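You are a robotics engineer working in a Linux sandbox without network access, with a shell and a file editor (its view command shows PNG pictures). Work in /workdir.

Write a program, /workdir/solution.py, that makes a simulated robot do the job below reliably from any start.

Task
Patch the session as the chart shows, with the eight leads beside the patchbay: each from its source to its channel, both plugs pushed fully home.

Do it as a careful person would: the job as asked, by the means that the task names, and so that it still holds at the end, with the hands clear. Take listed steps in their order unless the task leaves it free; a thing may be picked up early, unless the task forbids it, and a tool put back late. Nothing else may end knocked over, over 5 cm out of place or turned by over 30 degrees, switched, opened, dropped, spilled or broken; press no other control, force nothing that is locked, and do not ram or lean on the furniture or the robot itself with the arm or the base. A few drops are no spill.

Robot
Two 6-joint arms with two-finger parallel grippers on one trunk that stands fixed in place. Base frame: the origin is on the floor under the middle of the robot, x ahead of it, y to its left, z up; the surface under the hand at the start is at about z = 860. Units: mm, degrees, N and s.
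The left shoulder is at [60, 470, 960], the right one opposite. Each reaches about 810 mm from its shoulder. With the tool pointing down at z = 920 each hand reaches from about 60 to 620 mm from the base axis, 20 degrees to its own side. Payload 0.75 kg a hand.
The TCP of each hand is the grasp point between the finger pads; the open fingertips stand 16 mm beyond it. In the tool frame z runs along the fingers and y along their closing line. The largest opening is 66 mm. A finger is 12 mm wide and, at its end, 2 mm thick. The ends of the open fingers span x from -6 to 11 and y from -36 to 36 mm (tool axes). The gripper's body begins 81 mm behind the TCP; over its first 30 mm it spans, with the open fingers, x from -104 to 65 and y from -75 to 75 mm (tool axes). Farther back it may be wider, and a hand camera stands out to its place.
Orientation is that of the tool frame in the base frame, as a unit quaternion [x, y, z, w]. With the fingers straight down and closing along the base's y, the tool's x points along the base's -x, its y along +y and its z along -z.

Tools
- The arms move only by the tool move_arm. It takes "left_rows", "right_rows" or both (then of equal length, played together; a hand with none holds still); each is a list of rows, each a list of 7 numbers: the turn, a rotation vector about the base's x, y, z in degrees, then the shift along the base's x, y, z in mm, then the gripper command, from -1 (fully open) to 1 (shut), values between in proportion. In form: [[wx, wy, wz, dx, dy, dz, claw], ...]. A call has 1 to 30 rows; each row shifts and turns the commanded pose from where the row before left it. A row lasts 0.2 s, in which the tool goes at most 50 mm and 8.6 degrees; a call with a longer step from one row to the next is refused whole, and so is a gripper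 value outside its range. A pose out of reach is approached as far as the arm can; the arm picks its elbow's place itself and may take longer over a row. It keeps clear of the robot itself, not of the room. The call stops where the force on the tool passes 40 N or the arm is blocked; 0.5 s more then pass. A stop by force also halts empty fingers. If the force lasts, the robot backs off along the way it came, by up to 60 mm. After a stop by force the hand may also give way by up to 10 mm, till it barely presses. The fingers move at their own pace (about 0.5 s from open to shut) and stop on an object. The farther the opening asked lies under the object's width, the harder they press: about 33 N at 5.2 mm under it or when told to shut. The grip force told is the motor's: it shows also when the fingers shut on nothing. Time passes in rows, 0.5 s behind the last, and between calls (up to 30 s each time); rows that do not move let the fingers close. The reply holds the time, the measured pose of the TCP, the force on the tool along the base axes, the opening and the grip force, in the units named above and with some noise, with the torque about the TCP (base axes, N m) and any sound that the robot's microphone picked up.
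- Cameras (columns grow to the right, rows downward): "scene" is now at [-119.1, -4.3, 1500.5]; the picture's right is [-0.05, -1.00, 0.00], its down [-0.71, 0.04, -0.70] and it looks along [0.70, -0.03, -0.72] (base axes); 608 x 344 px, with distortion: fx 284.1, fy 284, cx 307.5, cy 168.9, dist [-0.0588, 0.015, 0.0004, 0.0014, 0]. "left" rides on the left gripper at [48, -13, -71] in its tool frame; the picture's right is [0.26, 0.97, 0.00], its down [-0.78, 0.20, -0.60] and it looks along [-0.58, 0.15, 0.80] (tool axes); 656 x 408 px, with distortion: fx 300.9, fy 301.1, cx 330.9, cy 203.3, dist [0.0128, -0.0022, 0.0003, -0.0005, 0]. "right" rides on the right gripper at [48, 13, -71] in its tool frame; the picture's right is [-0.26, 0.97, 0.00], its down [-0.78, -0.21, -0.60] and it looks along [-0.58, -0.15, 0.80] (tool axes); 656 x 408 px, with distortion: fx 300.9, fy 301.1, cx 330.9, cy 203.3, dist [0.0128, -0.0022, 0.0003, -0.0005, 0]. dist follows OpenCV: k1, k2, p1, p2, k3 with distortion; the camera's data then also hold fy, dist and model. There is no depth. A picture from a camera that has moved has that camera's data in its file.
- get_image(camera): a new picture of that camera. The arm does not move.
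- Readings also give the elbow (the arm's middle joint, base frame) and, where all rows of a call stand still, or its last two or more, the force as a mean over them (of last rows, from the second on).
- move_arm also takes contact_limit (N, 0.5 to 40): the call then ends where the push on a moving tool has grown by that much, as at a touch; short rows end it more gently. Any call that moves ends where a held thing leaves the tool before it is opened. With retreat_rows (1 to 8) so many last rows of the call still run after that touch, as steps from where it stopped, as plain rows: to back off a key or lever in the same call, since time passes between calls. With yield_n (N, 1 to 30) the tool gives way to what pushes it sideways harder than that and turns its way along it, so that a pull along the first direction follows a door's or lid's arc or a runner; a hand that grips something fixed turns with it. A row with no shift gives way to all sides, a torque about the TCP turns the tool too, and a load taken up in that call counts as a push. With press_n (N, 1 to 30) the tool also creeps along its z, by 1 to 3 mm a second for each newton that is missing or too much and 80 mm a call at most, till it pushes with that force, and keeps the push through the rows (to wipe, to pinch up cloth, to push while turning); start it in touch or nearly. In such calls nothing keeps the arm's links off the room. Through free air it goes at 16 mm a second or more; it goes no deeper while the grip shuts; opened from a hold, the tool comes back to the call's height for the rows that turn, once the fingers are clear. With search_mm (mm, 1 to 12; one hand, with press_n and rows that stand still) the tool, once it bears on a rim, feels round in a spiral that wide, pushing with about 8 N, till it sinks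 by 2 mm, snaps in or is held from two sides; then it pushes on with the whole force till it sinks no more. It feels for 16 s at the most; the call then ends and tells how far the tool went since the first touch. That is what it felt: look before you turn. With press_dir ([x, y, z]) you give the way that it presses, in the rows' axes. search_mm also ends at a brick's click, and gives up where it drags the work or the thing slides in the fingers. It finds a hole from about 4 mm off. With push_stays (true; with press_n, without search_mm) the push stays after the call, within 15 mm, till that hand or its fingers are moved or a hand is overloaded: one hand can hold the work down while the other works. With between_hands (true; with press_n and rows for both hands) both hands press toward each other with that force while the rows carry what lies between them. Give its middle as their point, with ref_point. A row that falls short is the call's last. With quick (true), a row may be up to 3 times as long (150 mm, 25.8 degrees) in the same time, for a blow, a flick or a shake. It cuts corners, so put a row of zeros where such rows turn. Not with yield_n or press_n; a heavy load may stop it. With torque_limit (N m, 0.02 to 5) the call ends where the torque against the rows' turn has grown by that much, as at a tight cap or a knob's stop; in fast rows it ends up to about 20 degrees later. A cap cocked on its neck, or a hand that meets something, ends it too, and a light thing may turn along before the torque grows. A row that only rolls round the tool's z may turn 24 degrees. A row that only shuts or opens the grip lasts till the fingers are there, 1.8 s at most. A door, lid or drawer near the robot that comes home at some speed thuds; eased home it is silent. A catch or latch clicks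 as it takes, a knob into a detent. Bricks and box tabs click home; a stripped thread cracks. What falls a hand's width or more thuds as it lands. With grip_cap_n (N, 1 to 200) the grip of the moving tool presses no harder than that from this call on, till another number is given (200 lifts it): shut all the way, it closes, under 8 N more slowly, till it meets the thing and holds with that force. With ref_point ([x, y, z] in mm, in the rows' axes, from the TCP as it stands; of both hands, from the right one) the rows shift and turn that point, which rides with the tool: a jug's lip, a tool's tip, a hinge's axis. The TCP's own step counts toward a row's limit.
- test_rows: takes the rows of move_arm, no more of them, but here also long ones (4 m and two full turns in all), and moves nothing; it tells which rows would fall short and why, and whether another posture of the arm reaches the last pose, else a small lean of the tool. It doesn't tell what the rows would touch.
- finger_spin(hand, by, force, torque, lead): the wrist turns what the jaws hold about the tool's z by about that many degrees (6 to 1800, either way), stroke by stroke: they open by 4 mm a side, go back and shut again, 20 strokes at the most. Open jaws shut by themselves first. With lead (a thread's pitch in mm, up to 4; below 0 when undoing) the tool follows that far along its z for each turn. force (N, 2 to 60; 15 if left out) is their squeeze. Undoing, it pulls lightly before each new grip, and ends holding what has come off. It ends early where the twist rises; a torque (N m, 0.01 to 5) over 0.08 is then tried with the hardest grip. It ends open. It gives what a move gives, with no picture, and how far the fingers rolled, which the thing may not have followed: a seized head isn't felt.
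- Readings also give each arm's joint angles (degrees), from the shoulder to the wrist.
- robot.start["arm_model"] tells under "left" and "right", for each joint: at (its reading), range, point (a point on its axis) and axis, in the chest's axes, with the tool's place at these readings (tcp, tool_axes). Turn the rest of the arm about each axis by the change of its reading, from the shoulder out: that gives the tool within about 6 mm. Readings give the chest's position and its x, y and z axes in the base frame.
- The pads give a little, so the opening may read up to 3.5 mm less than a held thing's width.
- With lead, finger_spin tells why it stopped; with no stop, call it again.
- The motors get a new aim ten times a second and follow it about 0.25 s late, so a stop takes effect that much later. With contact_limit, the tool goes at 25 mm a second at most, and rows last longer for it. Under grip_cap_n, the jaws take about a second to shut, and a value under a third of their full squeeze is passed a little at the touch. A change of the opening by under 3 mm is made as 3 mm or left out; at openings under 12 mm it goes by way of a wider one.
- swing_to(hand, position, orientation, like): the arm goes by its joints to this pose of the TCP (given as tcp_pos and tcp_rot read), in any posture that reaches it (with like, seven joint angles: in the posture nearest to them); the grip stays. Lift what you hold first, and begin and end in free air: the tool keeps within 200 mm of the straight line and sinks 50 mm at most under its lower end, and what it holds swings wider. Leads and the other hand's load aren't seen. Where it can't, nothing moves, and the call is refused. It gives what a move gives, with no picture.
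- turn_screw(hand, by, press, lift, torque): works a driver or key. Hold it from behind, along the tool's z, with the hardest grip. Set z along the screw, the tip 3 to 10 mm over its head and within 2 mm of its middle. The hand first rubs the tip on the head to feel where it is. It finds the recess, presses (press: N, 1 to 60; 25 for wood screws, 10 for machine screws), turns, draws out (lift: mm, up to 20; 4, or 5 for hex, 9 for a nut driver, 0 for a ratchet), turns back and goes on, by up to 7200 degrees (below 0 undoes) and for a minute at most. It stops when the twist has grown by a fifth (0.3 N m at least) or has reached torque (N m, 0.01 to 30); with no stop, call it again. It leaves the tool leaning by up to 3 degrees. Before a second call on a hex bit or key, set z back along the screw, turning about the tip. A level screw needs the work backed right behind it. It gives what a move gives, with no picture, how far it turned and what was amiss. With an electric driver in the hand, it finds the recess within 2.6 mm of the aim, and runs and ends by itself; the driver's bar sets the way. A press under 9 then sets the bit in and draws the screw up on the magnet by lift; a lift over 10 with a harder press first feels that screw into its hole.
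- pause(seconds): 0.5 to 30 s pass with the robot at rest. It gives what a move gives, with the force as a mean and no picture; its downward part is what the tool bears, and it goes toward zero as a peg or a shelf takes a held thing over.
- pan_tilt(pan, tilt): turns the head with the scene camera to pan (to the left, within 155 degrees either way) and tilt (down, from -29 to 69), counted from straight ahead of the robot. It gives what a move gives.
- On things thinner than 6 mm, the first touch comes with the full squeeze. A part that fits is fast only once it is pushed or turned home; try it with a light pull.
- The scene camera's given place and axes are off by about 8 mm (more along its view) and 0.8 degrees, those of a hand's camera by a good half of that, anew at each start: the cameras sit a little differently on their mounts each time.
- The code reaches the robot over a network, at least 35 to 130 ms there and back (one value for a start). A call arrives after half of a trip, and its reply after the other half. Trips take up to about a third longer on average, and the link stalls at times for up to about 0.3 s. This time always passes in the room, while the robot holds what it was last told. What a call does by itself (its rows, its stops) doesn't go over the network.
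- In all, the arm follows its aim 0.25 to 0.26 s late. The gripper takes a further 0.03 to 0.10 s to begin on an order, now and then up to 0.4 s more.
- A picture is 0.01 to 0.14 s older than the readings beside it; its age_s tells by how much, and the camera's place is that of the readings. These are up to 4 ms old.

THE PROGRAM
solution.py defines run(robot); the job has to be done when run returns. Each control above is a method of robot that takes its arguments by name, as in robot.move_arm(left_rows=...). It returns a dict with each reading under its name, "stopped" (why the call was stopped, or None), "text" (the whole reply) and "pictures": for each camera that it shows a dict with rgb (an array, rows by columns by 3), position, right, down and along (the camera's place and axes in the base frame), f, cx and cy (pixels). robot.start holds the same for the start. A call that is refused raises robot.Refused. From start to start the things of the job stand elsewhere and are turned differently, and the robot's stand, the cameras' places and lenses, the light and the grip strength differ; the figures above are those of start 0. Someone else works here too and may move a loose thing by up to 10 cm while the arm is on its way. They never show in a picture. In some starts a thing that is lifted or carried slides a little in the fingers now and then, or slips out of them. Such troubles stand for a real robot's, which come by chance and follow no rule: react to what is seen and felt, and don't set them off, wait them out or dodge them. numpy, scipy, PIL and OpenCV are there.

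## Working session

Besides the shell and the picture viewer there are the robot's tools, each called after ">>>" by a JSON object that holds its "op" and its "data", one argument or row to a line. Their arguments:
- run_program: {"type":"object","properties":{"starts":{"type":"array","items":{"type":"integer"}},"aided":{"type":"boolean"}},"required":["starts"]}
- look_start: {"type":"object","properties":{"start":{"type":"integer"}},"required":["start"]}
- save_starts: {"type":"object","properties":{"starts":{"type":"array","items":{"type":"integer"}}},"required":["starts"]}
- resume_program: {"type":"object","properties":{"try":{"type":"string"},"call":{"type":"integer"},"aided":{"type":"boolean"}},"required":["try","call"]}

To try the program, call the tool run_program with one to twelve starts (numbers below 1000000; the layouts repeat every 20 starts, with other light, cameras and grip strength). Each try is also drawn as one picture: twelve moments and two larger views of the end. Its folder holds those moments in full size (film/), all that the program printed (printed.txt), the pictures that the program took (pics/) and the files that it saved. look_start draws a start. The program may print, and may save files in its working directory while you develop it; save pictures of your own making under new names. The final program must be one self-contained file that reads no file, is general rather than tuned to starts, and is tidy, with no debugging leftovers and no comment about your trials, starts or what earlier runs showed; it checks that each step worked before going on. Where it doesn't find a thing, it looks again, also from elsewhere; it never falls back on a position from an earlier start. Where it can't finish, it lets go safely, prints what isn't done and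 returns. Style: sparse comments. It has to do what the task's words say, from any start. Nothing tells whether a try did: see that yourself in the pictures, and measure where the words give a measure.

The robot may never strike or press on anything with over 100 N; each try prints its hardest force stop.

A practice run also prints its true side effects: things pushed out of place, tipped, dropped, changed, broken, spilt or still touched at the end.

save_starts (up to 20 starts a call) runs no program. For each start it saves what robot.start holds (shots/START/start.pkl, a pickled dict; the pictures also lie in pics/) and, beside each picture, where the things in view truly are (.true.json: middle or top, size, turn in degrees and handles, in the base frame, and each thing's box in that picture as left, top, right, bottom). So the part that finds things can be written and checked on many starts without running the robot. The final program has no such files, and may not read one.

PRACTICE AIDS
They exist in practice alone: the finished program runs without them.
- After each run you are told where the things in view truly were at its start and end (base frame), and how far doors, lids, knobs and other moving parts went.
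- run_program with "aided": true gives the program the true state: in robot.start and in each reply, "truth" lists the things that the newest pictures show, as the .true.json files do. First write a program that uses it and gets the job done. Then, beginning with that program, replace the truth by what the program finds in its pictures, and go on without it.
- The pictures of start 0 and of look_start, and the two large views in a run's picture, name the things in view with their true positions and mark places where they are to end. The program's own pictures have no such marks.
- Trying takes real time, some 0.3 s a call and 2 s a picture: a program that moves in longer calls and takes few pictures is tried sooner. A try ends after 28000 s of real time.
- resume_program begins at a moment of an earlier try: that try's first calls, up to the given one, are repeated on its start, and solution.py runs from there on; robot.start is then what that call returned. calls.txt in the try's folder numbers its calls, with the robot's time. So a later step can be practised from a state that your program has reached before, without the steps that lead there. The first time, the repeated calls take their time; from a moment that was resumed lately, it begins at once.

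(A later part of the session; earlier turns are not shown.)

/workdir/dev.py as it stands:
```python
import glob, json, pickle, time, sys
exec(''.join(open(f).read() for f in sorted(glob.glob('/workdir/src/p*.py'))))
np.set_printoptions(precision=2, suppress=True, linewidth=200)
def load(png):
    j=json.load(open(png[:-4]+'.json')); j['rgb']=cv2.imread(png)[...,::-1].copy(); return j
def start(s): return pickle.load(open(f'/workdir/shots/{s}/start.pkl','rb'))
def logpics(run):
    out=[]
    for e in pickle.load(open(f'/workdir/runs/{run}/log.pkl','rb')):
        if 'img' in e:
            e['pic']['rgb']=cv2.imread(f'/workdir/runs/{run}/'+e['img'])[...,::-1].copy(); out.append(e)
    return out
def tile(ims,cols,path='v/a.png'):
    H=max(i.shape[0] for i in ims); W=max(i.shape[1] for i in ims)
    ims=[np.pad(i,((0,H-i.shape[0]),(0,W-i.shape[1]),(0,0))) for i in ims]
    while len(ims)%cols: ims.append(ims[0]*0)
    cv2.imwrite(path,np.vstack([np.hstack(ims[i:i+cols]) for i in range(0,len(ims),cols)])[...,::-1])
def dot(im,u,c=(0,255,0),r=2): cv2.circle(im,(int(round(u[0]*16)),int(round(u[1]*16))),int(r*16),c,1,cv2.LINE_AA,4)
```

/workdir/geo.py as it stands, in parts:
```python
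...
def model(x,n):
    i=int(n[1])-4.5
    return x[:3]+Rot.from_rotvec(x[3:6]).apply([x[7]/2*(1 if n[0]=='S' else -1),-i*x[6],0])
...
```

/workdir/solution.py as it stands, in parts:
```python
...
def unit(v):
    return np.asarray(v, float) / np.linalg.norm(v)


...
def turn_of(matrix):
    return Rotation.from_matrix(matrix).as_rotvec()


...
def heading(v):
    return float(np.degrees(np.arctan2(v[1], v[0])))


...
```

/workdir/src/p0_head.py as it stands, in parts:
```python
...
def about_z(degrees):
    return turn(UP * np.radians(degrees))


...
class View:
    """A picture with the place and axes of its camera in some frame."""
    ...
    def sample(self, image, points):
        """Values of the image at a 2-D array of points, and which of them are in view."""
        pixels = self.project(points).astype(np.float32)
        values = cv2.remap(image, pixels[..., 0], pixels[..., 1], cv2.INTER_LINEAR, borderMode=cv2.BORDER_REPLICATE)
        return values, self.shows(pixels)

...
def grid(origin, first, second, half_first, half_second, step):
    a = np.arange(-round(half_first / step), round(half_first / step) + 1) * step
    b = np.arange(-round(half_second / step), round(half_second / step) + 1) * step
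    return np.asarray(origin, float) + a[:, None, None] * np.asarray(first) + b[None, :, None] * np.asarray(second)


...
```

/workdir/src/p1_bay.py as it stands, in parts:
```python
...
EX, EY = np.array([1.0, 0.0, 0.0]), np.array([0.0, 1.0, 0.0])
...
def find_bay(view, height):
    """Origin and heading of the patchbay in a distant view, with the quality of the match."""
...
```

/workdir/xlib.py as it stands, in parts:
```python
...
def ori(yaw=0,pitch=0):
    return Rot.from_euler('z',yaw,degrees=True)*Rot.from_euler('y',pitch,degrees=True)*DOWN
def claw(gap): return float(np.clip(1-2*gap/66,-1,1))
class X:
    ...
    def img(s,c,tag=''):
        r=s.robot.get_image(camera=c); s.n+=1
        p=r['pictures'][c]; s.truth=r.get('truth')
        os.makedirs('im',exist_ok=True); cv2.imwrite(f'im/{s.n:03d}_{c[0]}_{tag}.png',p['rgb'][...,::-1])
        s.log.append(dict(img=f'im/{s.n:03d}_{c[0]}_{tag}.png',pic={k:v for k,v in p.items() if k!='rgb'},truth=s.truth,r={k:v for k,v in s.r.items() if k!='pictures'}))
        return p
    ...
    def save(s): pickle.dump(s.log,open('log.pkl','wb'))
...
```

View /workdir/v/a.png

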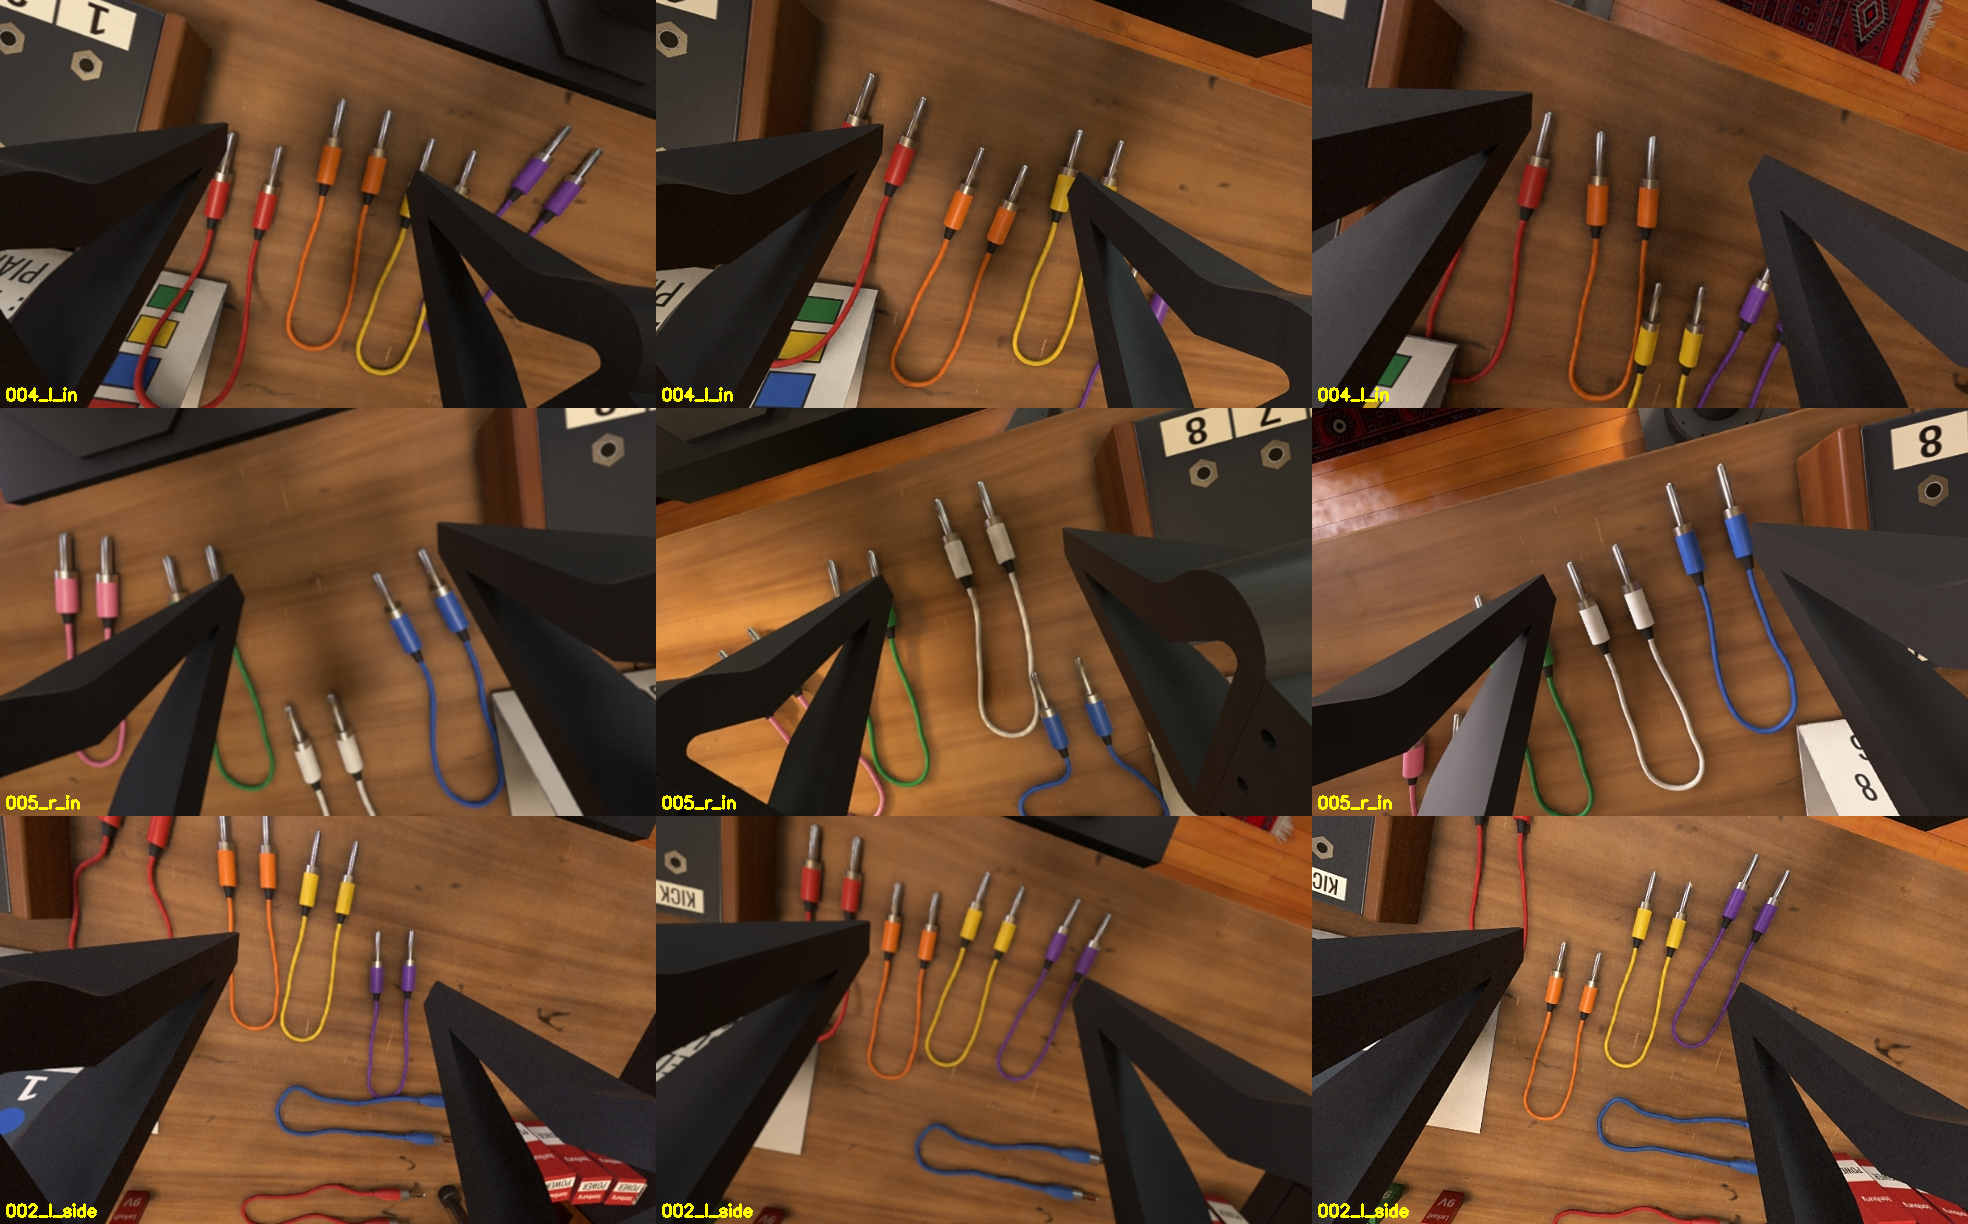

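```bash
cd /workdir; python - <<'EOF'
from dev import *
import collections
print(collections.Counter(o[0] for o in pickle.load(open('col.pkl','rb'))))
a=cv2.imread('v/a.png')[...,::-1].astype(float)
for n,(x,y) in dict(red=(266,210),orange=(329,163),yellow=(1063,193),purple=(528,175),wood=(300,100),blue=(404,633),white=(308,765),pink=(67,595),green=(889,612),label=(100,20)).items(): print(n,a[y-3:y+4,x-2:x+3].mean((0,1)))
EOF
```

```text
Counter({'pink': 44, 'yellow': 33, 'orange': 28, 'white': 22, 'blue': 4})
red [186.    64.71  52.23]
orange [179.    87.89  33.34]
yellow [181.71 139.11  40.03]
purple [102.26  57.51 125.29]
wood [130.11  86.66  50.86]
blue [ 91.17 106.66 155.8 ]
white [223.86 208.54 186.23]
pink [220.86 123.94 134.11]
green [28.54 41.69 20.03]
label [208.06 190.17 162.17]
```

```bash
cd /workdir; cat > t2.py <<'EOF'
from dev import *
def lc(rgb):
    l=np.log(rgb.astype(np.float32)+8); return np.stack([l[...,0]-l[...,1],l[...,2]-l[...,1],l.mean(-1)],-1)
out=[];crops=[]
for s in (1,3,4,6,7,8,9,14,16,17,18,19):
    o,yaw,q=find_bay(View(start(s)['pictures']['scene']),910)
    for e in logpics(f'007_start{s}'):
        if '_s_' in e['img']: continue
        v=View(e['pic']); side=1 if '_l_' in e['img'] else -1
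        F=lc(v.rgb); cands=[]
        mid=[o[0]+20,o[1]+side*370,866]
        c,ok=v.sample(F,grid(mid,EX,EY,130,190,1.0))
        w=ok&(c[...,0]>0.15)&(c[...,1]<-0.2)&(c[...,2]>3.8); wood=np.median(c[w],0)
        for a in range(-45,46,9):
            A=about_z(a); P=grid(mid,A[:,0],A[:,1],150,200,1.0)
            c,ok=v.sample(F,P)
            def box(x,y,l,w): return np.roll(cv2.blur(c,(w,l)),(-x,-y),(0,1))
            B=box(0,0,23,9); W=np.array([1,1,.5],np.float32)
            d=lambda X: np.linalg.norm((B-X)*W,axis=-1)
            var=np.sqrt(np.maximum(cv2.blur(c*c,(9,23))-B*B,0))@W
            sc=np.minimum.reduce([d(box(0,10,23,3)),d(box(0,-10,23,3)),(B-box(18,0,5,5))[...,2]*.5,np.linalg.norm((B-box(-30,0,19,5))*W,axis=-1)+.2,(box(-30,0,19,5)-box(18,0,5,5))[...,2]*.6])-var*.7
            sc[~ok]=-1
            for i,j in zip(*np.where((sc==cv2.dilate(sc,np.ones((15,15))))&(sc>0.08))): cands.append((sc[i,j],P[i,j],B[i,j],a))
        cands.sort(key=lambda c:-c[0]); kept=[]
        for c in cands:
            if all(np.linalg.norm(c[1]-k[1])>20 for k in kept):
                kept.append(c); A=about_z(c[3]); crops.append(v.sample(v.rgb,grid(c[1]-A[:,0]*10,A[:,0],A[:,1],45,13,1.0))[0]); out.append((s,side,c[0],*c[2],*wood))
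pickle.dump((out,crops),open('col.pkl','wb'))
out=np.array(out); order=np.argsort(np.arctan2(out[:,4]+.2,out[:,3]-.1)); print(len(out))
tile([crops[i] for i in order],60,'v/b.png')
im=np.full((800,900,3),255,np.uint8); im2=im.copy()
for o,c in zip(out,crops):
    col=tuple(int(k) for k in c[55,13])
    dot(im,(300+o[3]*300,300-o[4]*300),col); dot(im,(300+o[6]*300,300-o[7]*300),(0,0,0),1)
    dot(im2,(300+(o[3]-o[6]+.41)*300,300-(o[4]-o[7]-.5)*300),col)
tile([im,im2],2)
EOF
time python t2.py
```

```text
1644
real	0m21.008s
user	0m20.997s
sys	0m0.827s
```

View /workdir/v/a.png

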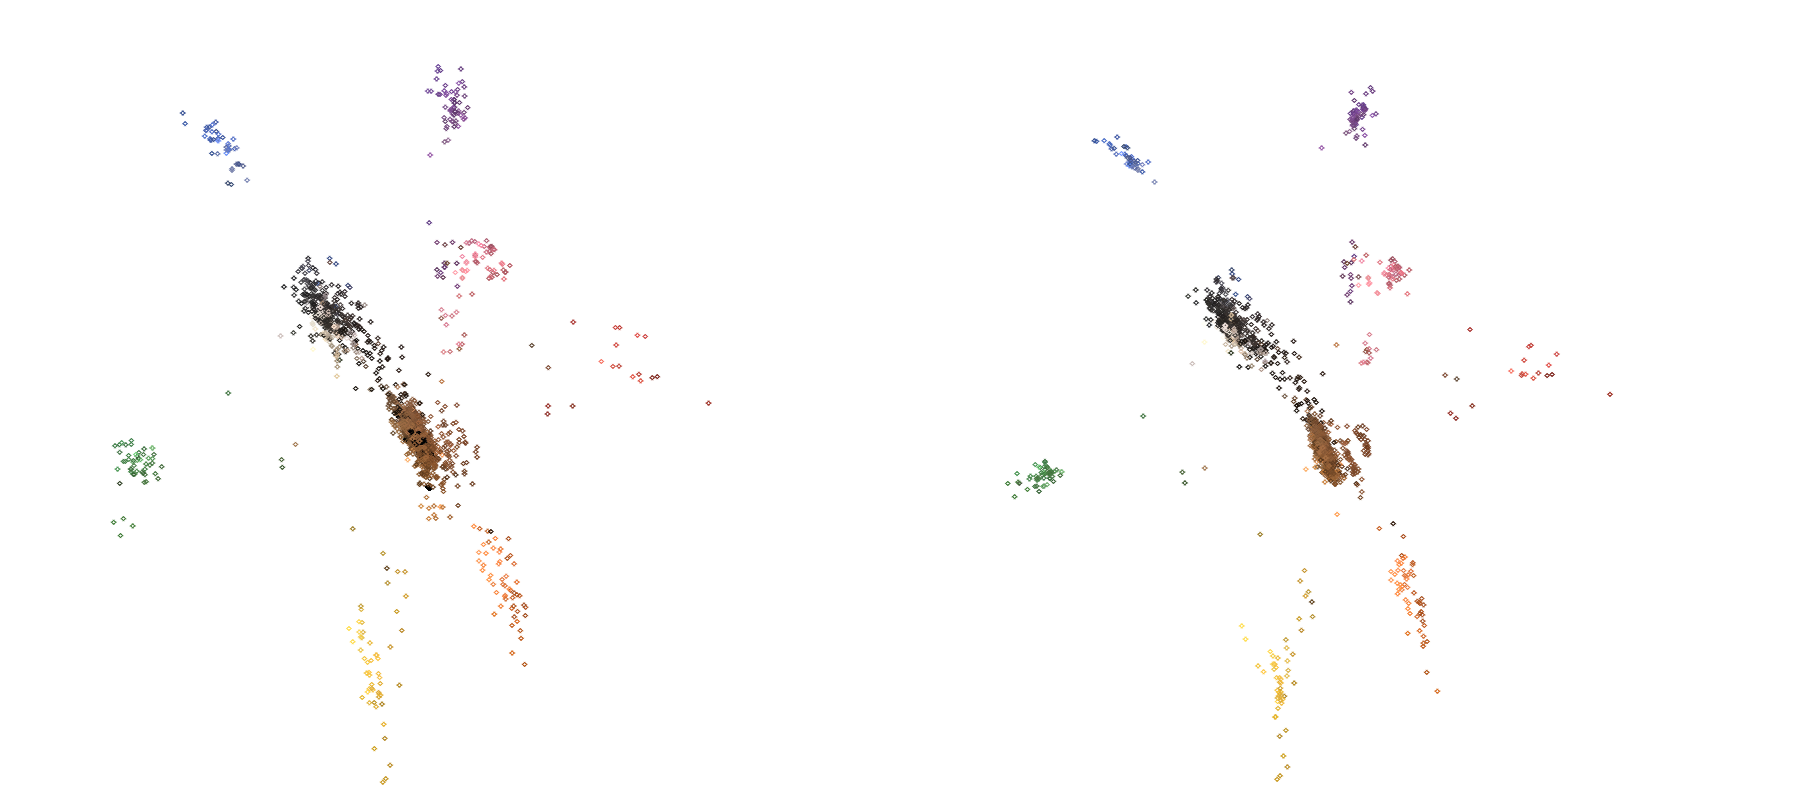

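View /workdir/v/b.png

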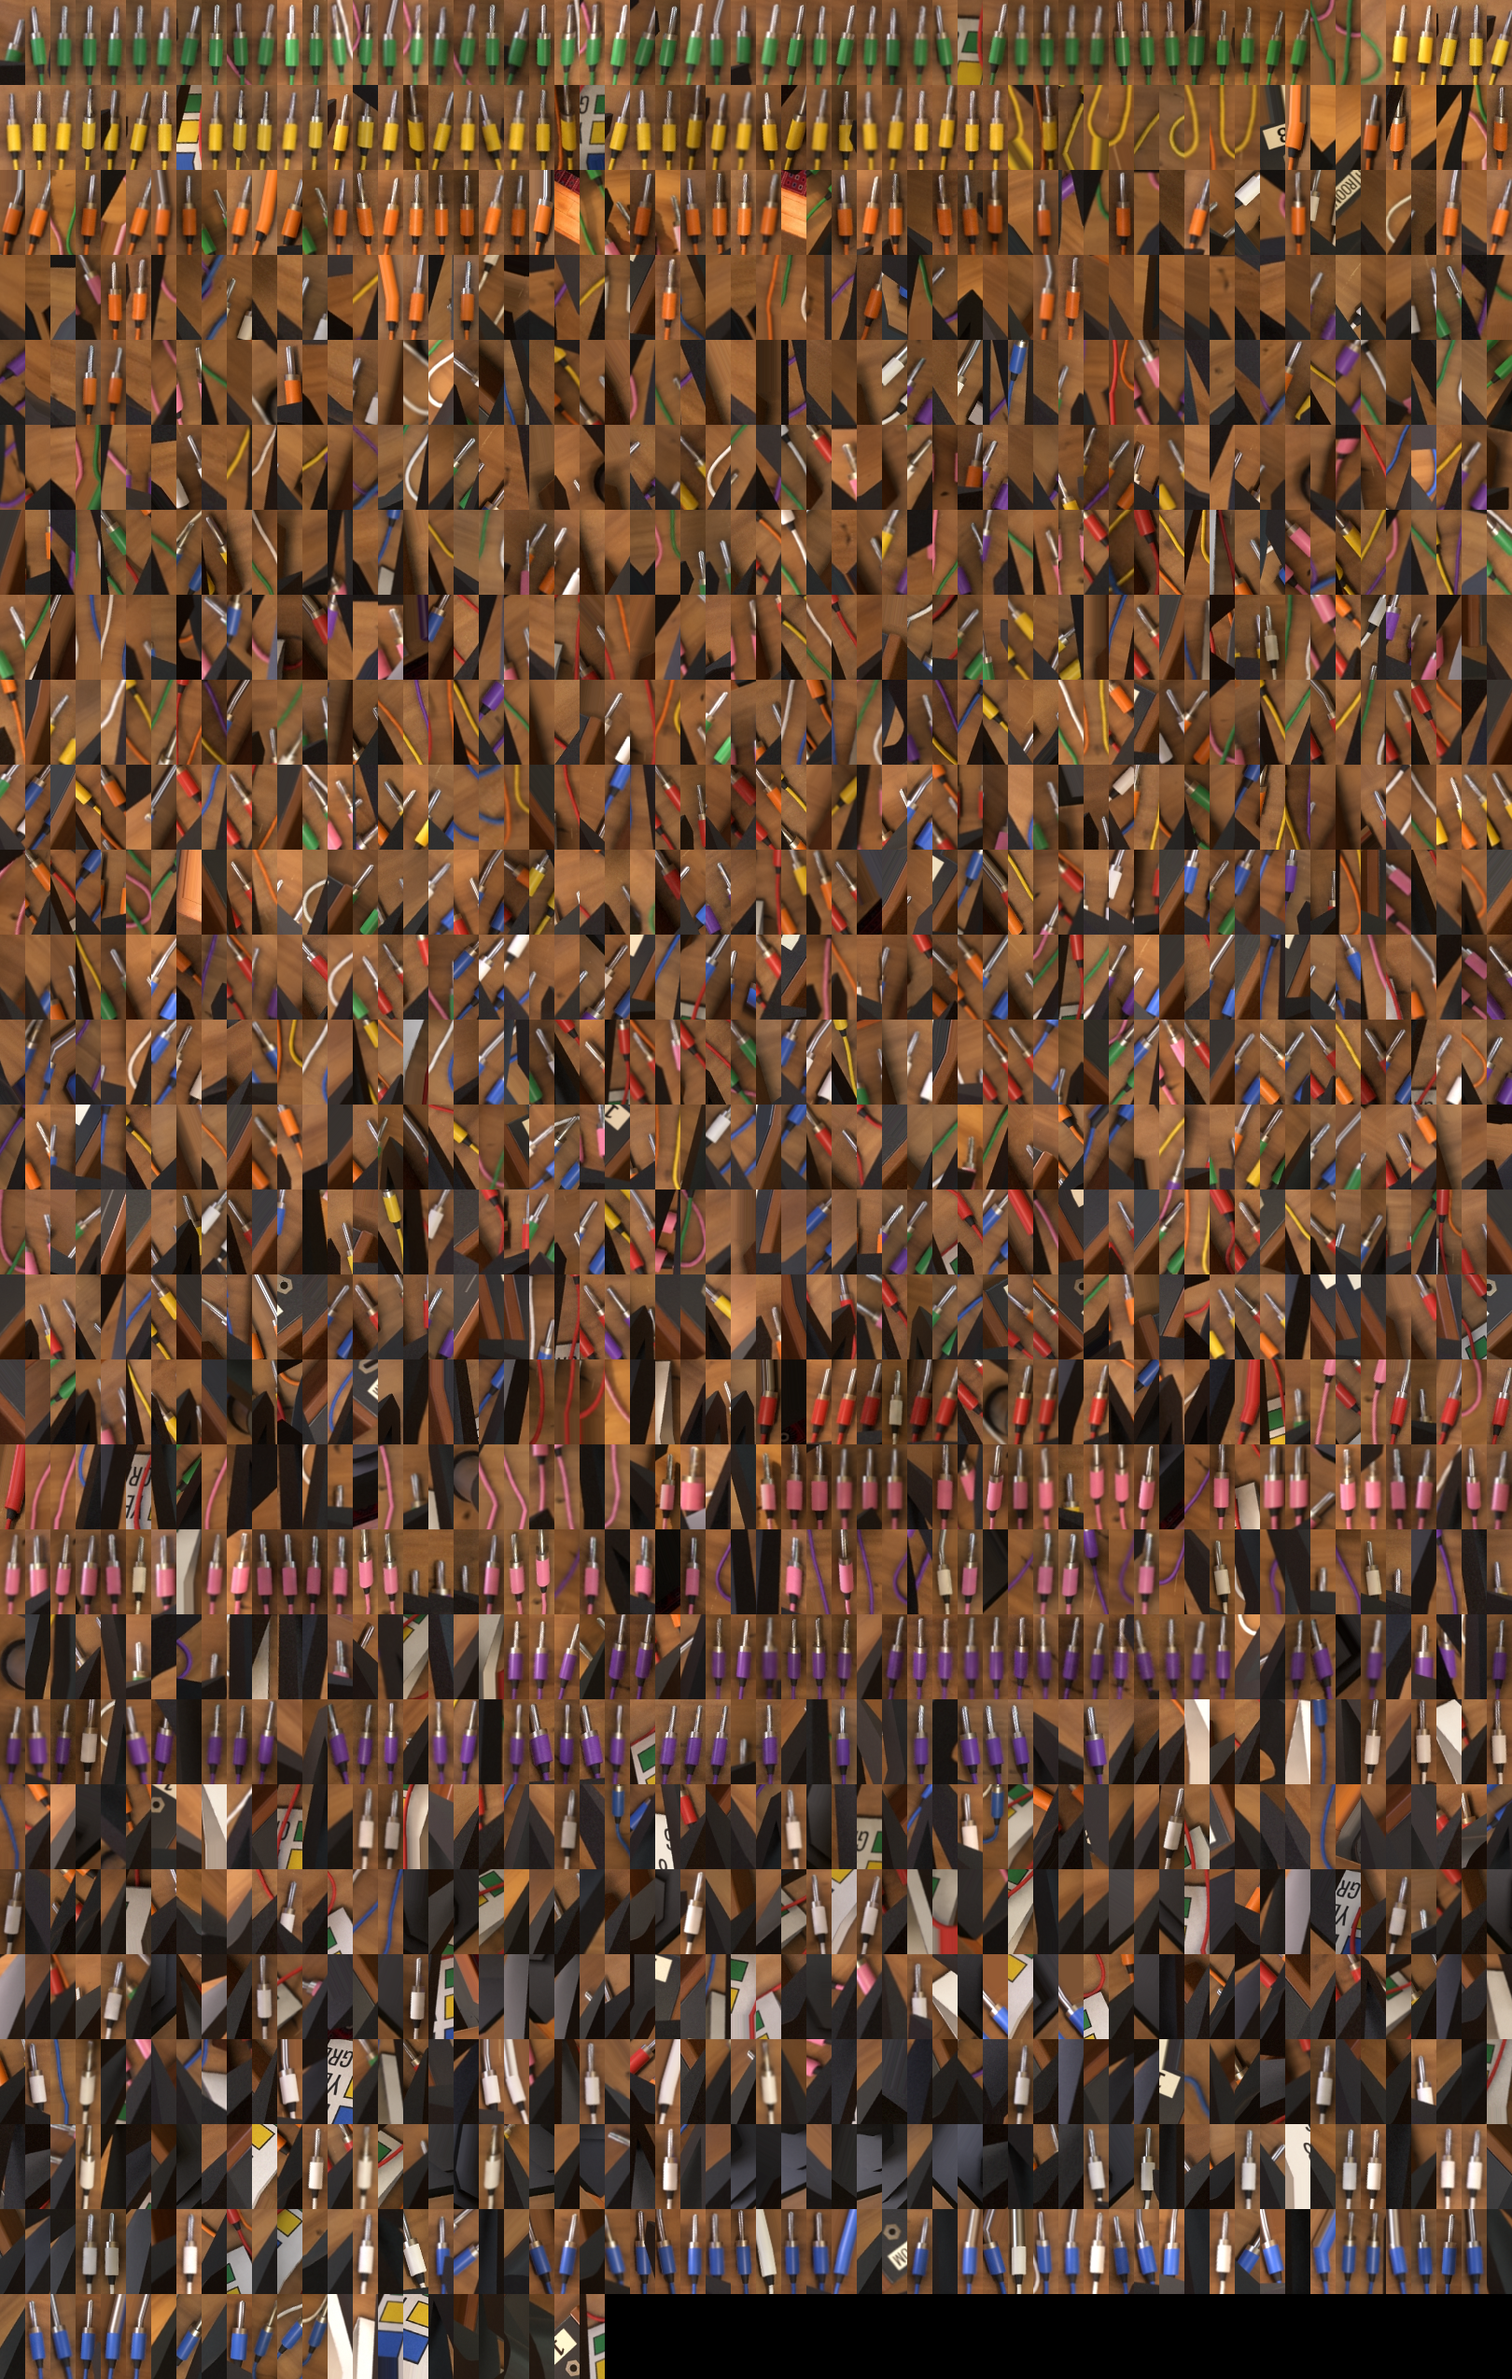

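```bash
cd /workdir; cat > src/p2_kin.py <<'EOF'


JOINTS = [0, 1, 3, 4, 5, 6]


class Chain:
    """Kinematics of one arm, in the base frame."""

    def __init__(self, model, chest, chest_axes):
        frame = np.array(chest_axes, float).T
        self.zero = np.radians(np.array(model["at"])[JOINTS])
        self.limits = np.radians(np.array(model["range"])[JOINTS])
        self.points = np.array(model["point"])[JOINTS] @ frame.T + chest
        self.axes = [unit(frame @ axis) for axis in np.array(model["axis"])[JOINTS]]
        self.tcp = frame @ model["tcp"] + chest
        self.tool = Rotation.from_matrix(frame @ np.array(model["tool_axes"]).T).as_matrix()

    def forward(self, joints):
        """Place and axes of the tool, and the Jacobian."""
        spin, shift, points, axes = np.eye(3), np.zeros(3), [], []
        for point, axis, angle in zip(self.points, self.axes, joints - self.zero):
            points.append(spin @ point + shift)
            axes.append(spin @ axis)
            step = cv2.Rodrigues(axis * angle)[0]
            shift = shift + spin @ (point - step @ point)
            spin = spin @ step
        place = spin @ self.tcp + shift
        return place, spin @ self.tool, np.vstack([np.cross(axes, place - np.array(points)).T, np.array(axes).T])

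    def solve(self, place, axes, joints):
        """Joint angles for a pose, found from the given ones on, and how far they fall short in mm."""
        scale = np.array([1, 1, 1, 200, 200, 200])
        for _ in range(40):
            now, now_axes, jacobian = self.forward(joints)
            miss = np.r_[place - now, cv2.Rodrigues(axes @ now_axes.T)[0].ravel()] * scale
            if np.linalg.norm(miss) < 0.01:
                break
            jacobian = jacobian * scale[:, None]
            step = np.linalg.solve(jacobian.T @ jacobian + 25 * np.eye(6), jacobian.T @ miss)
            joints = np.clip(joints + step * min(1, 0.4 / np.abs(step).max()), *self.limits.T)
        return joints, float(np.linalg.norm(miss))
EOF
cat > e.py <<'EOF'
def run(robot):
    x=X(robot); L='left'; R='right'; st=robot.start; log=[]
    K={h:Chain(st['arm_model'][h],np.array(st['chest position']),st['chest axes']) for h in (L,R)}
    cmd={h:(np.array(st[h+'_tcp_pos']),Rot.from_quat(st[h+'_tcp_rot']).as_matrix()) for h in K}
    def send(T,n,hold,g=-1):
        rows={}
        for h in K:
            p,Q=T[h]; p0,Q0=cmd[h]; d=p-p0; w=np.degrees(turn_of(Q@Q0.T))
            rows[h+'_rows']=[[*map(float,w/n),*map(float,d/n),g]]*n+[[0,0,0,0,0,0,g]]*hold; cmd[h]=(p,Q)
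        x.r=robot.move_arm(**rows)
        log.append(dict(cmd=dict(cmd),n=n,hold=hold,r={k:v for k,v in x.r.items() if k!='pictures'}))
    o,yaw,q=find_bay(View(st['pictures']['scene']),910)
    rng=np.random.default_rng(1)
    try:
        T={}
        for h,s in ((L,1),(R,-1)):
            p=o+[-30,s*130,110]; T[h]=(p,ori(heading(p-[60,s*470,0]),-28).as_matrix())
        send(T,12,1); x.img(L,'hover'); x.img(R,'hover')
        Q={h:K[h].solve(*T[h],np.radians(np.array(x.r[h+'_joint angles'])[JOINTS]))[0] for h in K}
        for i in range(44):
            amp=[2.2,1.4,1.4,1.4][i%4]
            dq=np.radians(rng.uniform(-amp,amp,6))
            send({h:K[h].forward(Q[h]+dq)[:2] for h in K},2,[0,0,2][i%3])
            if i%11==5: send(dict(cmd),1,0); send(dict(cmd),1,4)
            if i%6==5: x.img(L,'r'); x.img(R,'r')
        for dy in (300,380):
            send({h:(o+[0,s*dy,90],ori(0,10).as_matrix()) for h,s in ((L,1),(R,-1))},12,1); x.img(L,'t'); x.img(R,'t')
        for g in (claw(30),claw(12)):
            send(dict(cmd),1,2,g); x.img(L,'g'); x.img(R,'g')
    finally: x.save(); pickle.dump((st['arm_model'],st['chest position'],st['chest axes'],log),open('fr.pkl','wb'))
EOF
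cat src/p*.py xlib.py e.py > solution.py
```

```text
(no output)
```

>>> {"op": "run_program", "data": {
  "starts": [0,1,3,8]
}}

```text
start 0: the program ran to its end; ended at 73 s after 81 calls; force stops 0; side effects: none; picture: runs/009_start0/film.png
truly, at the start (base frame, mm): red patch lead middle [408.0, 325.0, 863.0]; red patch plug middle [302.0, 308.0, 866.0], turned 110.0 degrees; red patch plug middle [313.0, 274.0, 866.0], turned 109.0 degrees; blue patch lead middle [445.0, -180.0, 863.0]; blue patch plug middle [339.0, -163.0, 866.0], turned 91.0 degrees; blue patch plug middle [340.0, -199.0, 866.0], turned 91.0 degrees; yellow patch lead middle [457.0, 444.0, 863.0]; yellow patch plug middle [351.0, 462.0, 866.0], turned 90.0 degrees; yellow patch plug middle [351.0, 426.0, 866.0], turned 90.0 degrees; green patch lead middle [457.0, -324.0, 863.0]; green patch plug middle [351.0, -306.0, 866.0], turned 90.0 degrees; green patch plug middle [351.0, -342.0, 866.0], turned 90.0 degrees; orange patch lead middle [457.0, 372.0, 865.0]; orange patch plug middle [351.0, 390.0, 866.0], turned 90.0 degrees; orange patch plug middle [351.0, 354.0, 866.0], turned 90.0 degrees; white patch lead middle [455.0, -253.0, 863.0]
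truly, at the end (base frame, mm): red patch lead middle [408.0, 325.0, 863.0]; red patch plug middle [302.0, 308.0, 866.0], turned 110.0 degrees; red patch plug middle [313.0, 274.0, 866.0], turned 109.0 degrees; blue patch lead middle [445.0, -180.0, 863.0]; blue patch plug middle [339.0, -163.0, 866.0], turned 91.0 degrees; blue patch plug middle [340.0, -199.0, 866.0], turned 91.0 degrees; yellow patch lead middle [457.0, 444.0, 863.0]; yellow patch plug middle [351.0, 462.0, 866.0], turned 90.0 degrees; yellow patch plug middle [351.0, 426.0, 866.0], turned 90.0 degrees; green patch lead middle [457.0, -324.0, 863.0]; green patch plug middle [351.0, -306.0, 866.0], turned 90.0 degrees; green patch plug middle [351.0, -342.0, 866.0], turned 90.0 degrees; orange patch lead middle [457.0, 372.0, 865.0]; orange patch plug middle [351.0, 390.0, 866.0], turned 90.0 degrees; orange patch plug middle [351.0, 354.0, 866.0], turned 90.0 degrees; white patch lead middle [455.0, -253.0, 863.0]

start 1: the program ran to its end; ended at 77 s after 81 calls; force stops 0; side effects: none; picture: runs/009_start1/film.png
truly, at the start (base frame, mm): red patch lead middle [429.0, 197.0, 898.0]; red patch plug middle [338.0, 214.0, 866.0], turned 90.0 degrees; red patch plug middle [339.0, 178.0, 866.0], turned 90.0 degrees; blue patch lead middle [447.0, -245.0, 863.0]; blue patch plug middle [338.0, -242.0, 866.0], turned 105.0 degrees; blue patch plug middle [347.0, -277.0, 866.0], turned 105.0 degrees; yellow patch lead middle [407.0, 343.0, 864.0]; yellow patch plug middle [301.0, 362.0, 866.0], turned 89.0 degrees; yellow patch plug middle [301.0, 326.0, 866.0], turned 90.0 degrees; green patch lead middle [407.0, -424.0, 863.0]; green patch plug middle [301.0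, -406.0, 866.0], turned 90.0 degrees; green patch plug middle [301.0, -442.0, 866.0], turned 90.0 degrees; orange patch lead middle [398.0, 276.0, 863.0]; orange patch plug middle [290.0, 288.0, 866.0], turned 93.0 degrees; orange patch plug middle [292.0, 252.0, 866.0], turned 93.0 degrees; white patch lead middle [541.0, -343.0, 863.0]
truly, at the end (base frame, mm): red patch lead middle [429.0, 197.0, 898.0]; red patch plug middle [338.0, 214.0, 866.0], turned 90.0 degrees; red patch plug middle [339.0, 178.0, 866.0], turned 90.0 degrees; blue patch lead middle [447.0, -245.0, 863.0]; blue patch plug middle [338.0, -242.0, 866.0], turned 105.0 degrees; blue patch plug middle [347.0, -277.0, 866.0], turned 105.0 degrees; yellow patch lead middle [407.0, 343.0, 864.0]; yellow patch plug middle [301.0, 362.0, 866.0], turned 89.0 degrees; yellow patch plug middle [301.0, 326.0, 866.0], turned 90.0 degrees; green patch lead middle [407.0, -424.0, 863.0]; green patch plug middle [301.0, -406.0, 866.0], turned 90.0 degrees; green patch plug middle [301.0, -442.0, 866.0], turned 90.0 degrees; orange patch lead middle [398.0, 276.0, 863.0]; orange patch plug middle [290.0, 288.0, 866.0], turned 93.0 degrees; orange patch plug middle [292.0, 252.0, 866.0], turned 93.0 degrees; white patch lead middle [541.0, -343.0, 863.0]

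start 3: the program ran to its end; ended at 72 s after 81 calls; force stops 0; side effects: none; picture: runs/009_start3/film.png
truly, at the start (base frame, mm): red patch lead middle [512.0, 271.0, 891.0]; red patch plug middle [415.0, 288.0, 866.0], turned 90.0 degrees; red patch plug middle [415.0, 252.0, 866.0], turned 90.0 degrees; blue patch lead middle [507.0, -180.0, 863.0]; blue patch plug middle [401.0, -162.0, 866.0], turned 90.0 degrees; blue patch plug middle [401.0, -198.0, 866.0], turned 90.0 degrees; yellow patch lead middle [501.0, 447.0, 863.0]; yellow patch plug middle [394.0, 462.0, 866.0], turned 92.0 degrees; yellow patch plug middle [395.0, 426.0, 866.0], turned 92.0 degrees; green patch lead middle [507.0, -324.0, 864.0]; green patch plug middle [401.0, -306.0, 866.0], turned 90.0 degrees; green patch plug middle [401.0, -342.0, 866.0], turned 90.0 degrees; orange patch lead middle [552.0, 363.0, 863.0]; orange patch plug middle [446.0, 383.0, 866.0], turned 89.0 degrees; orange patch plug middle [445.0, 347.0, 866.0], turned 89.0 degrees; white patch lead middle [507.0, -252.0, 863.0]
truly, at the end (base frame, mm): red patch lead middle [512.0, 271.0, 891.0]; red patch plug middle [415.0, 288.0, 866.0], turned 90.0 degrees; red patch plug middle [415.0, 252.0, 866.0], turned 90.0 degrees; blue patch lead middle [507.0, -180.0, 863.0]; blue patch plug middle [401.0, -162.0, 866.0], turned 90.0 degrees; blue patch plug middle [401.0, -198.0, 866.0], turned 90.0 degrees; yellow patch lead middle [501.0, 447.0, 863.0]; yellow patch plug middle [394.0, 462.0, 866.0], turned 92.0 degrees; yellow patch plug middle [395.0, 426.0, 866.0], turned 92.0 degrees; green patch lead middle [507.0, -324.0, 864.0]; green patch plug middle [401.0,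 -306.0, 866.0], turned 90.0 degrees; green patch plug middle [401.0, -342.0, 866.0], turned 90.0 degrees; orange patch lead middle [552.0, 363.0, 863.0]; orange patch plug middle [446.0, 383.0, 866.0], turned 89.0 degrees; orange patch plug middle [445.0, 347.0, 866.0], turned 89.0 degrees; white patch lead middle [507.0, -252.0, 863.0]

start 8: the program ran to its end; ended at 75 s after 81 calls; force stops 0; side effects: none; picture: runs/009_start8/film.png
truly, at the start (base frame, mm): red patch lead middle [557.0, 249.0, 863.0]; red patch plug middle [451.0, 268.0, 866.0], turned 90.0 degrees; red patch plug middle [451.0, 232.0, 866.0], turned 90.0 degrees; blue patch lead middle [510.0, -201.0, 863.0]; blue patch plug middle [403.0, -195.0, 866.0], turned 96.0 degrees; blue patch plug middle [407.0, -230.0, 866.0], turned 96.0 degrees; yellow patch lead middle [651.0, 404.0, 863.0]; yellow patch plug middle [543.0, 411.0, 866.0], turned 96.0 degrees; yellow patch plug middle [547.0, 376.0, 867.0], turned 95.0 degrees; green patch lead middle [557.0, -374.0, 863.0]; green patch plug middle [451.0, -356.0, 866.0], turned 90.0 degrees; green patch plug middle [451.0, -392.0, 866.0], turned 90.0 degrees; orange patch lead middle [554.0, 345.0, 863.0]; orange patch plug middle [445.0, 345.0, 866.0], turned 102.0 degrees; orange patch plug middle [452.0, 310.0, 866.0], turned 102.0 degrees; white patch lead middle [546.0, -281.0, 863.0]
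truly, at the end (base frame, mm): red patch lead middle [557.0, 249.0, 863.0]; red patch plug middle [451.0, 268.0, 866.0], turned 90.0 degrees; red patch plug middle [451.0, 232.0, 866.0], turned 90.0 degrees; blue patch lead middle [510.0, -201.0, 863.0]; blue patch plug middle [403.0, -195.0, 866.0], turned 96.0 degrees; blue patch plug middle [407.0, -230.0, 866.0], turned 96.0 degrees; yellow patch lead middle [651.0, 404.0, 863.0]; yellow patch plug middle [543.0, 411.0, 866.0], turned 96.0 degrees; yellow patch plug middle [547.0, 376.0, 867.0], turned 95.0 degrees; green patch lead middle [557.0, -374.0, 863.0]; green patch plug middle [451.0, -356.0, 866.0], turned 90.0 degrees; green patch plug middle [451.0, -392.0, 866.0], turned 90.0 degrees; orange patch lead middle [554.0, 345.0, 863.0]; orange patch plug middle [445.0, 345.0, 866.0], turned 102.0 degrees; orange patch plug middle [452.0, 310.0, 866.0], turned 102.0 degrees; white patch lead middle [546.0, -281.0, 863.0]
```

```bash
cd /workdir; python -c "import matplotlib; print(matplotlib.__version__)"; cat > t3.py <<'EOF'
from dev import *
ims=[]
for s in (0,1,3,8):
    m,cp,ca,log=pickle.load(open(f'runs/009_start{s}/fr.pkl','rb'))
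    for h in ('left','right'):
        K=Chain(m[h],np.array(cp),ca); C=[];Q=[];t=[]
        for e in log[:-4]:
            r=e['r']; q0=np.radians(np.array(r[h+'_joint angles'])[JOINTS])
            Q.append(K.solve(np.array(r[h+'_tcp_pos']),Rotation.from_quat(r[h+'_tcp_rot']).as_matrix(),q0)[0]); C.append(K.solve(*e['cmd'][h],q0)[0]); t.append(r['clock'])
        C=np.degrees(C);Q=np.degrees(Q); E=(C-Q)[1:]; D=np.diff(Q,axis=0)
        row=[]
        txt=''
        for j in range(6):
            im=np.full((200,300,3),255,np.uint8); cv2.line(im,(150,0),(150,200),(200,200,200)); cv2.line(im,(0,100),(300,100),(200,200,200))
            for d,e,l in zip(D[:,j],E[:,j],log[1:]): dot(im,(150+d*60,100-e*40),(255,0,0) if l['hold'] else (0,0,255))
            row.append(im); up=E[D[:,j]>.15,j]; dn=E[D[:,j]<-.15,j]
            txt+=' | %.2f(%.2f) %.2f(%.2f) b%.2f'%(up.mean(),up.std(),dn.mean(),dn.std(),(up.mean()-dn.mean())/2)
        ims+=row; print(s,h[0],Q[0].round(),txt)
print(np.diff(t)[:14],[ (l['n'],l['hold']) for l in log[1:15]])
tile(ims,6)
EOF
python t3.py
```

```text
0 l [ 47.  -6. 109.   2.  50.  -2.]  | 1.07(0.11) 0.43(0.15) b0.32 | 0.51(0.06) -0.56(0.10) b0.54 | 0.54(0.19) -0.25(0.18) b0.40 | -1.74(0.28) -2.10(0.23) b0.18 | -0.88(0.18) -1.15(0.12) b0.14 | 2.17(0.28) 1.65(0.32) b0.26
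0 r [53.  5. 96.  1. 52. -1.]  | 0.81(0.09) 0.23(0.09) b0.29 | 0.58(0.14) -0.73(0.11) b0.65 | 0.33(0.23) -0.42(0.20) b0.38 | -1.67(0.15) -1.90(0.19) b0.12 | -0.91(0.23) -1.06(0.24) b0.07 | 1.80(0.21) 1.42(0.23) b0.19
1 l [ 58.  -2. 105.   2.  51.  -2.]  | 1.14(0.12) 0.47(0.14) b0.33 | 0.88(0.08) -0.32(0.13) b0.60 | 0.18(0.21) -0.67(0.19) b0.42 | -2.18(0.25) -2.26(0.25) b0.04 | -0.89(0.19) -1.03(0.17) b0.07 | 2.28(0.31) 1.88(0.33) b0.20
1 r [ 53. -12. 115.   1.  49.  -1.]  | 0.50(0.24) 0.10(0.16) b0.20 | 0.57(0.09) -0.45(0.08) b0.51 | 0.12(0.19) -0.62(0.18) b0.37 | -0.93(0.27) -1.14(0.24) b0.10 | -0.29(0.16) -0.56(0.19) b0.14 | 1.21(0.39) 0.94(0.27) b0.14
3 l [ 45.  -6. 109.   2.  50.  -1.]  | 0.77(0.15) 0.24(0.17) b0.27 | 0.63(0.21) -0.45(0.18) b0.54 | 0.24(0.25) -0.70(0.24) b0.47 | -1.62(0.25) -1.72(0.18) b0.05 | -0.57(0.24) -0.74(0.20) b0.08 | 1.76(0.36) 1.41(0.25) b0.18
3 r [53.  8. 93.  2. 52. -1.]  | 0.72(0.21) 0.16(0.16) b0.28 | 0.32(0.19) -0.97(0.17) b0.65 | 0.37(0.37) -0.36(0.41) b0.37 | -1.49(0.22) -1.67(0.28) b0.09 | -0.84(0.22) -0.96(0.27) b0.06 | 1.44(0.24) 1.16(0.33) b0.14
8 l [39.  6. 95.  2. 52. -1.]  | 0.99(0.14) 0.42(0.06) b0.28 | 0.49(0.22) -0.81(0.14) b0.65 | 0.22(0.25) -0.72(0.31) b0.47 | -1.87(0.18) -1.99(0.16) b0.06 | -0.65(0.20) -0.77(0.17) b0.06 | 1.97(0.21) 1.65(0.26) b0.16
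8 r [45. 14. 82.  1. 55. -1.]  | 0.73(0.12) 0.25(0.15) b0.24 | 0.33(0.14) -1.03(0.21) b0.68 | -0.04(0.37) -0.50(0.18) b0.23 | -1.34(0.21) -1.67(0.20) b0.17 | -0.38(0.27) -0.57(0.27) b0.09 | 1.43(0.32) 1.13(0.24) b0.15
[1.2 1.1 1.4 1.  1.  1.4 0.7 1.6 1.2 1.  1.4 1.  1.  1.4] [(2, 0), (2, 0), (2, 2), (2, 0), (2, 0), (2, 2), (1, 0), (1, 4), (2, 0), (2, 0), (2, 2), (2, 0), (2, 0), (2, 2)]Traceback (most recent call last):
  File "<string>", line 1, in <module>
    import matplotlib; print(matplotlib.__version__)
    ^^^^^^^^^^^^^^^^^
ModuleNotFoundError: No module named 'matplotlib'
```

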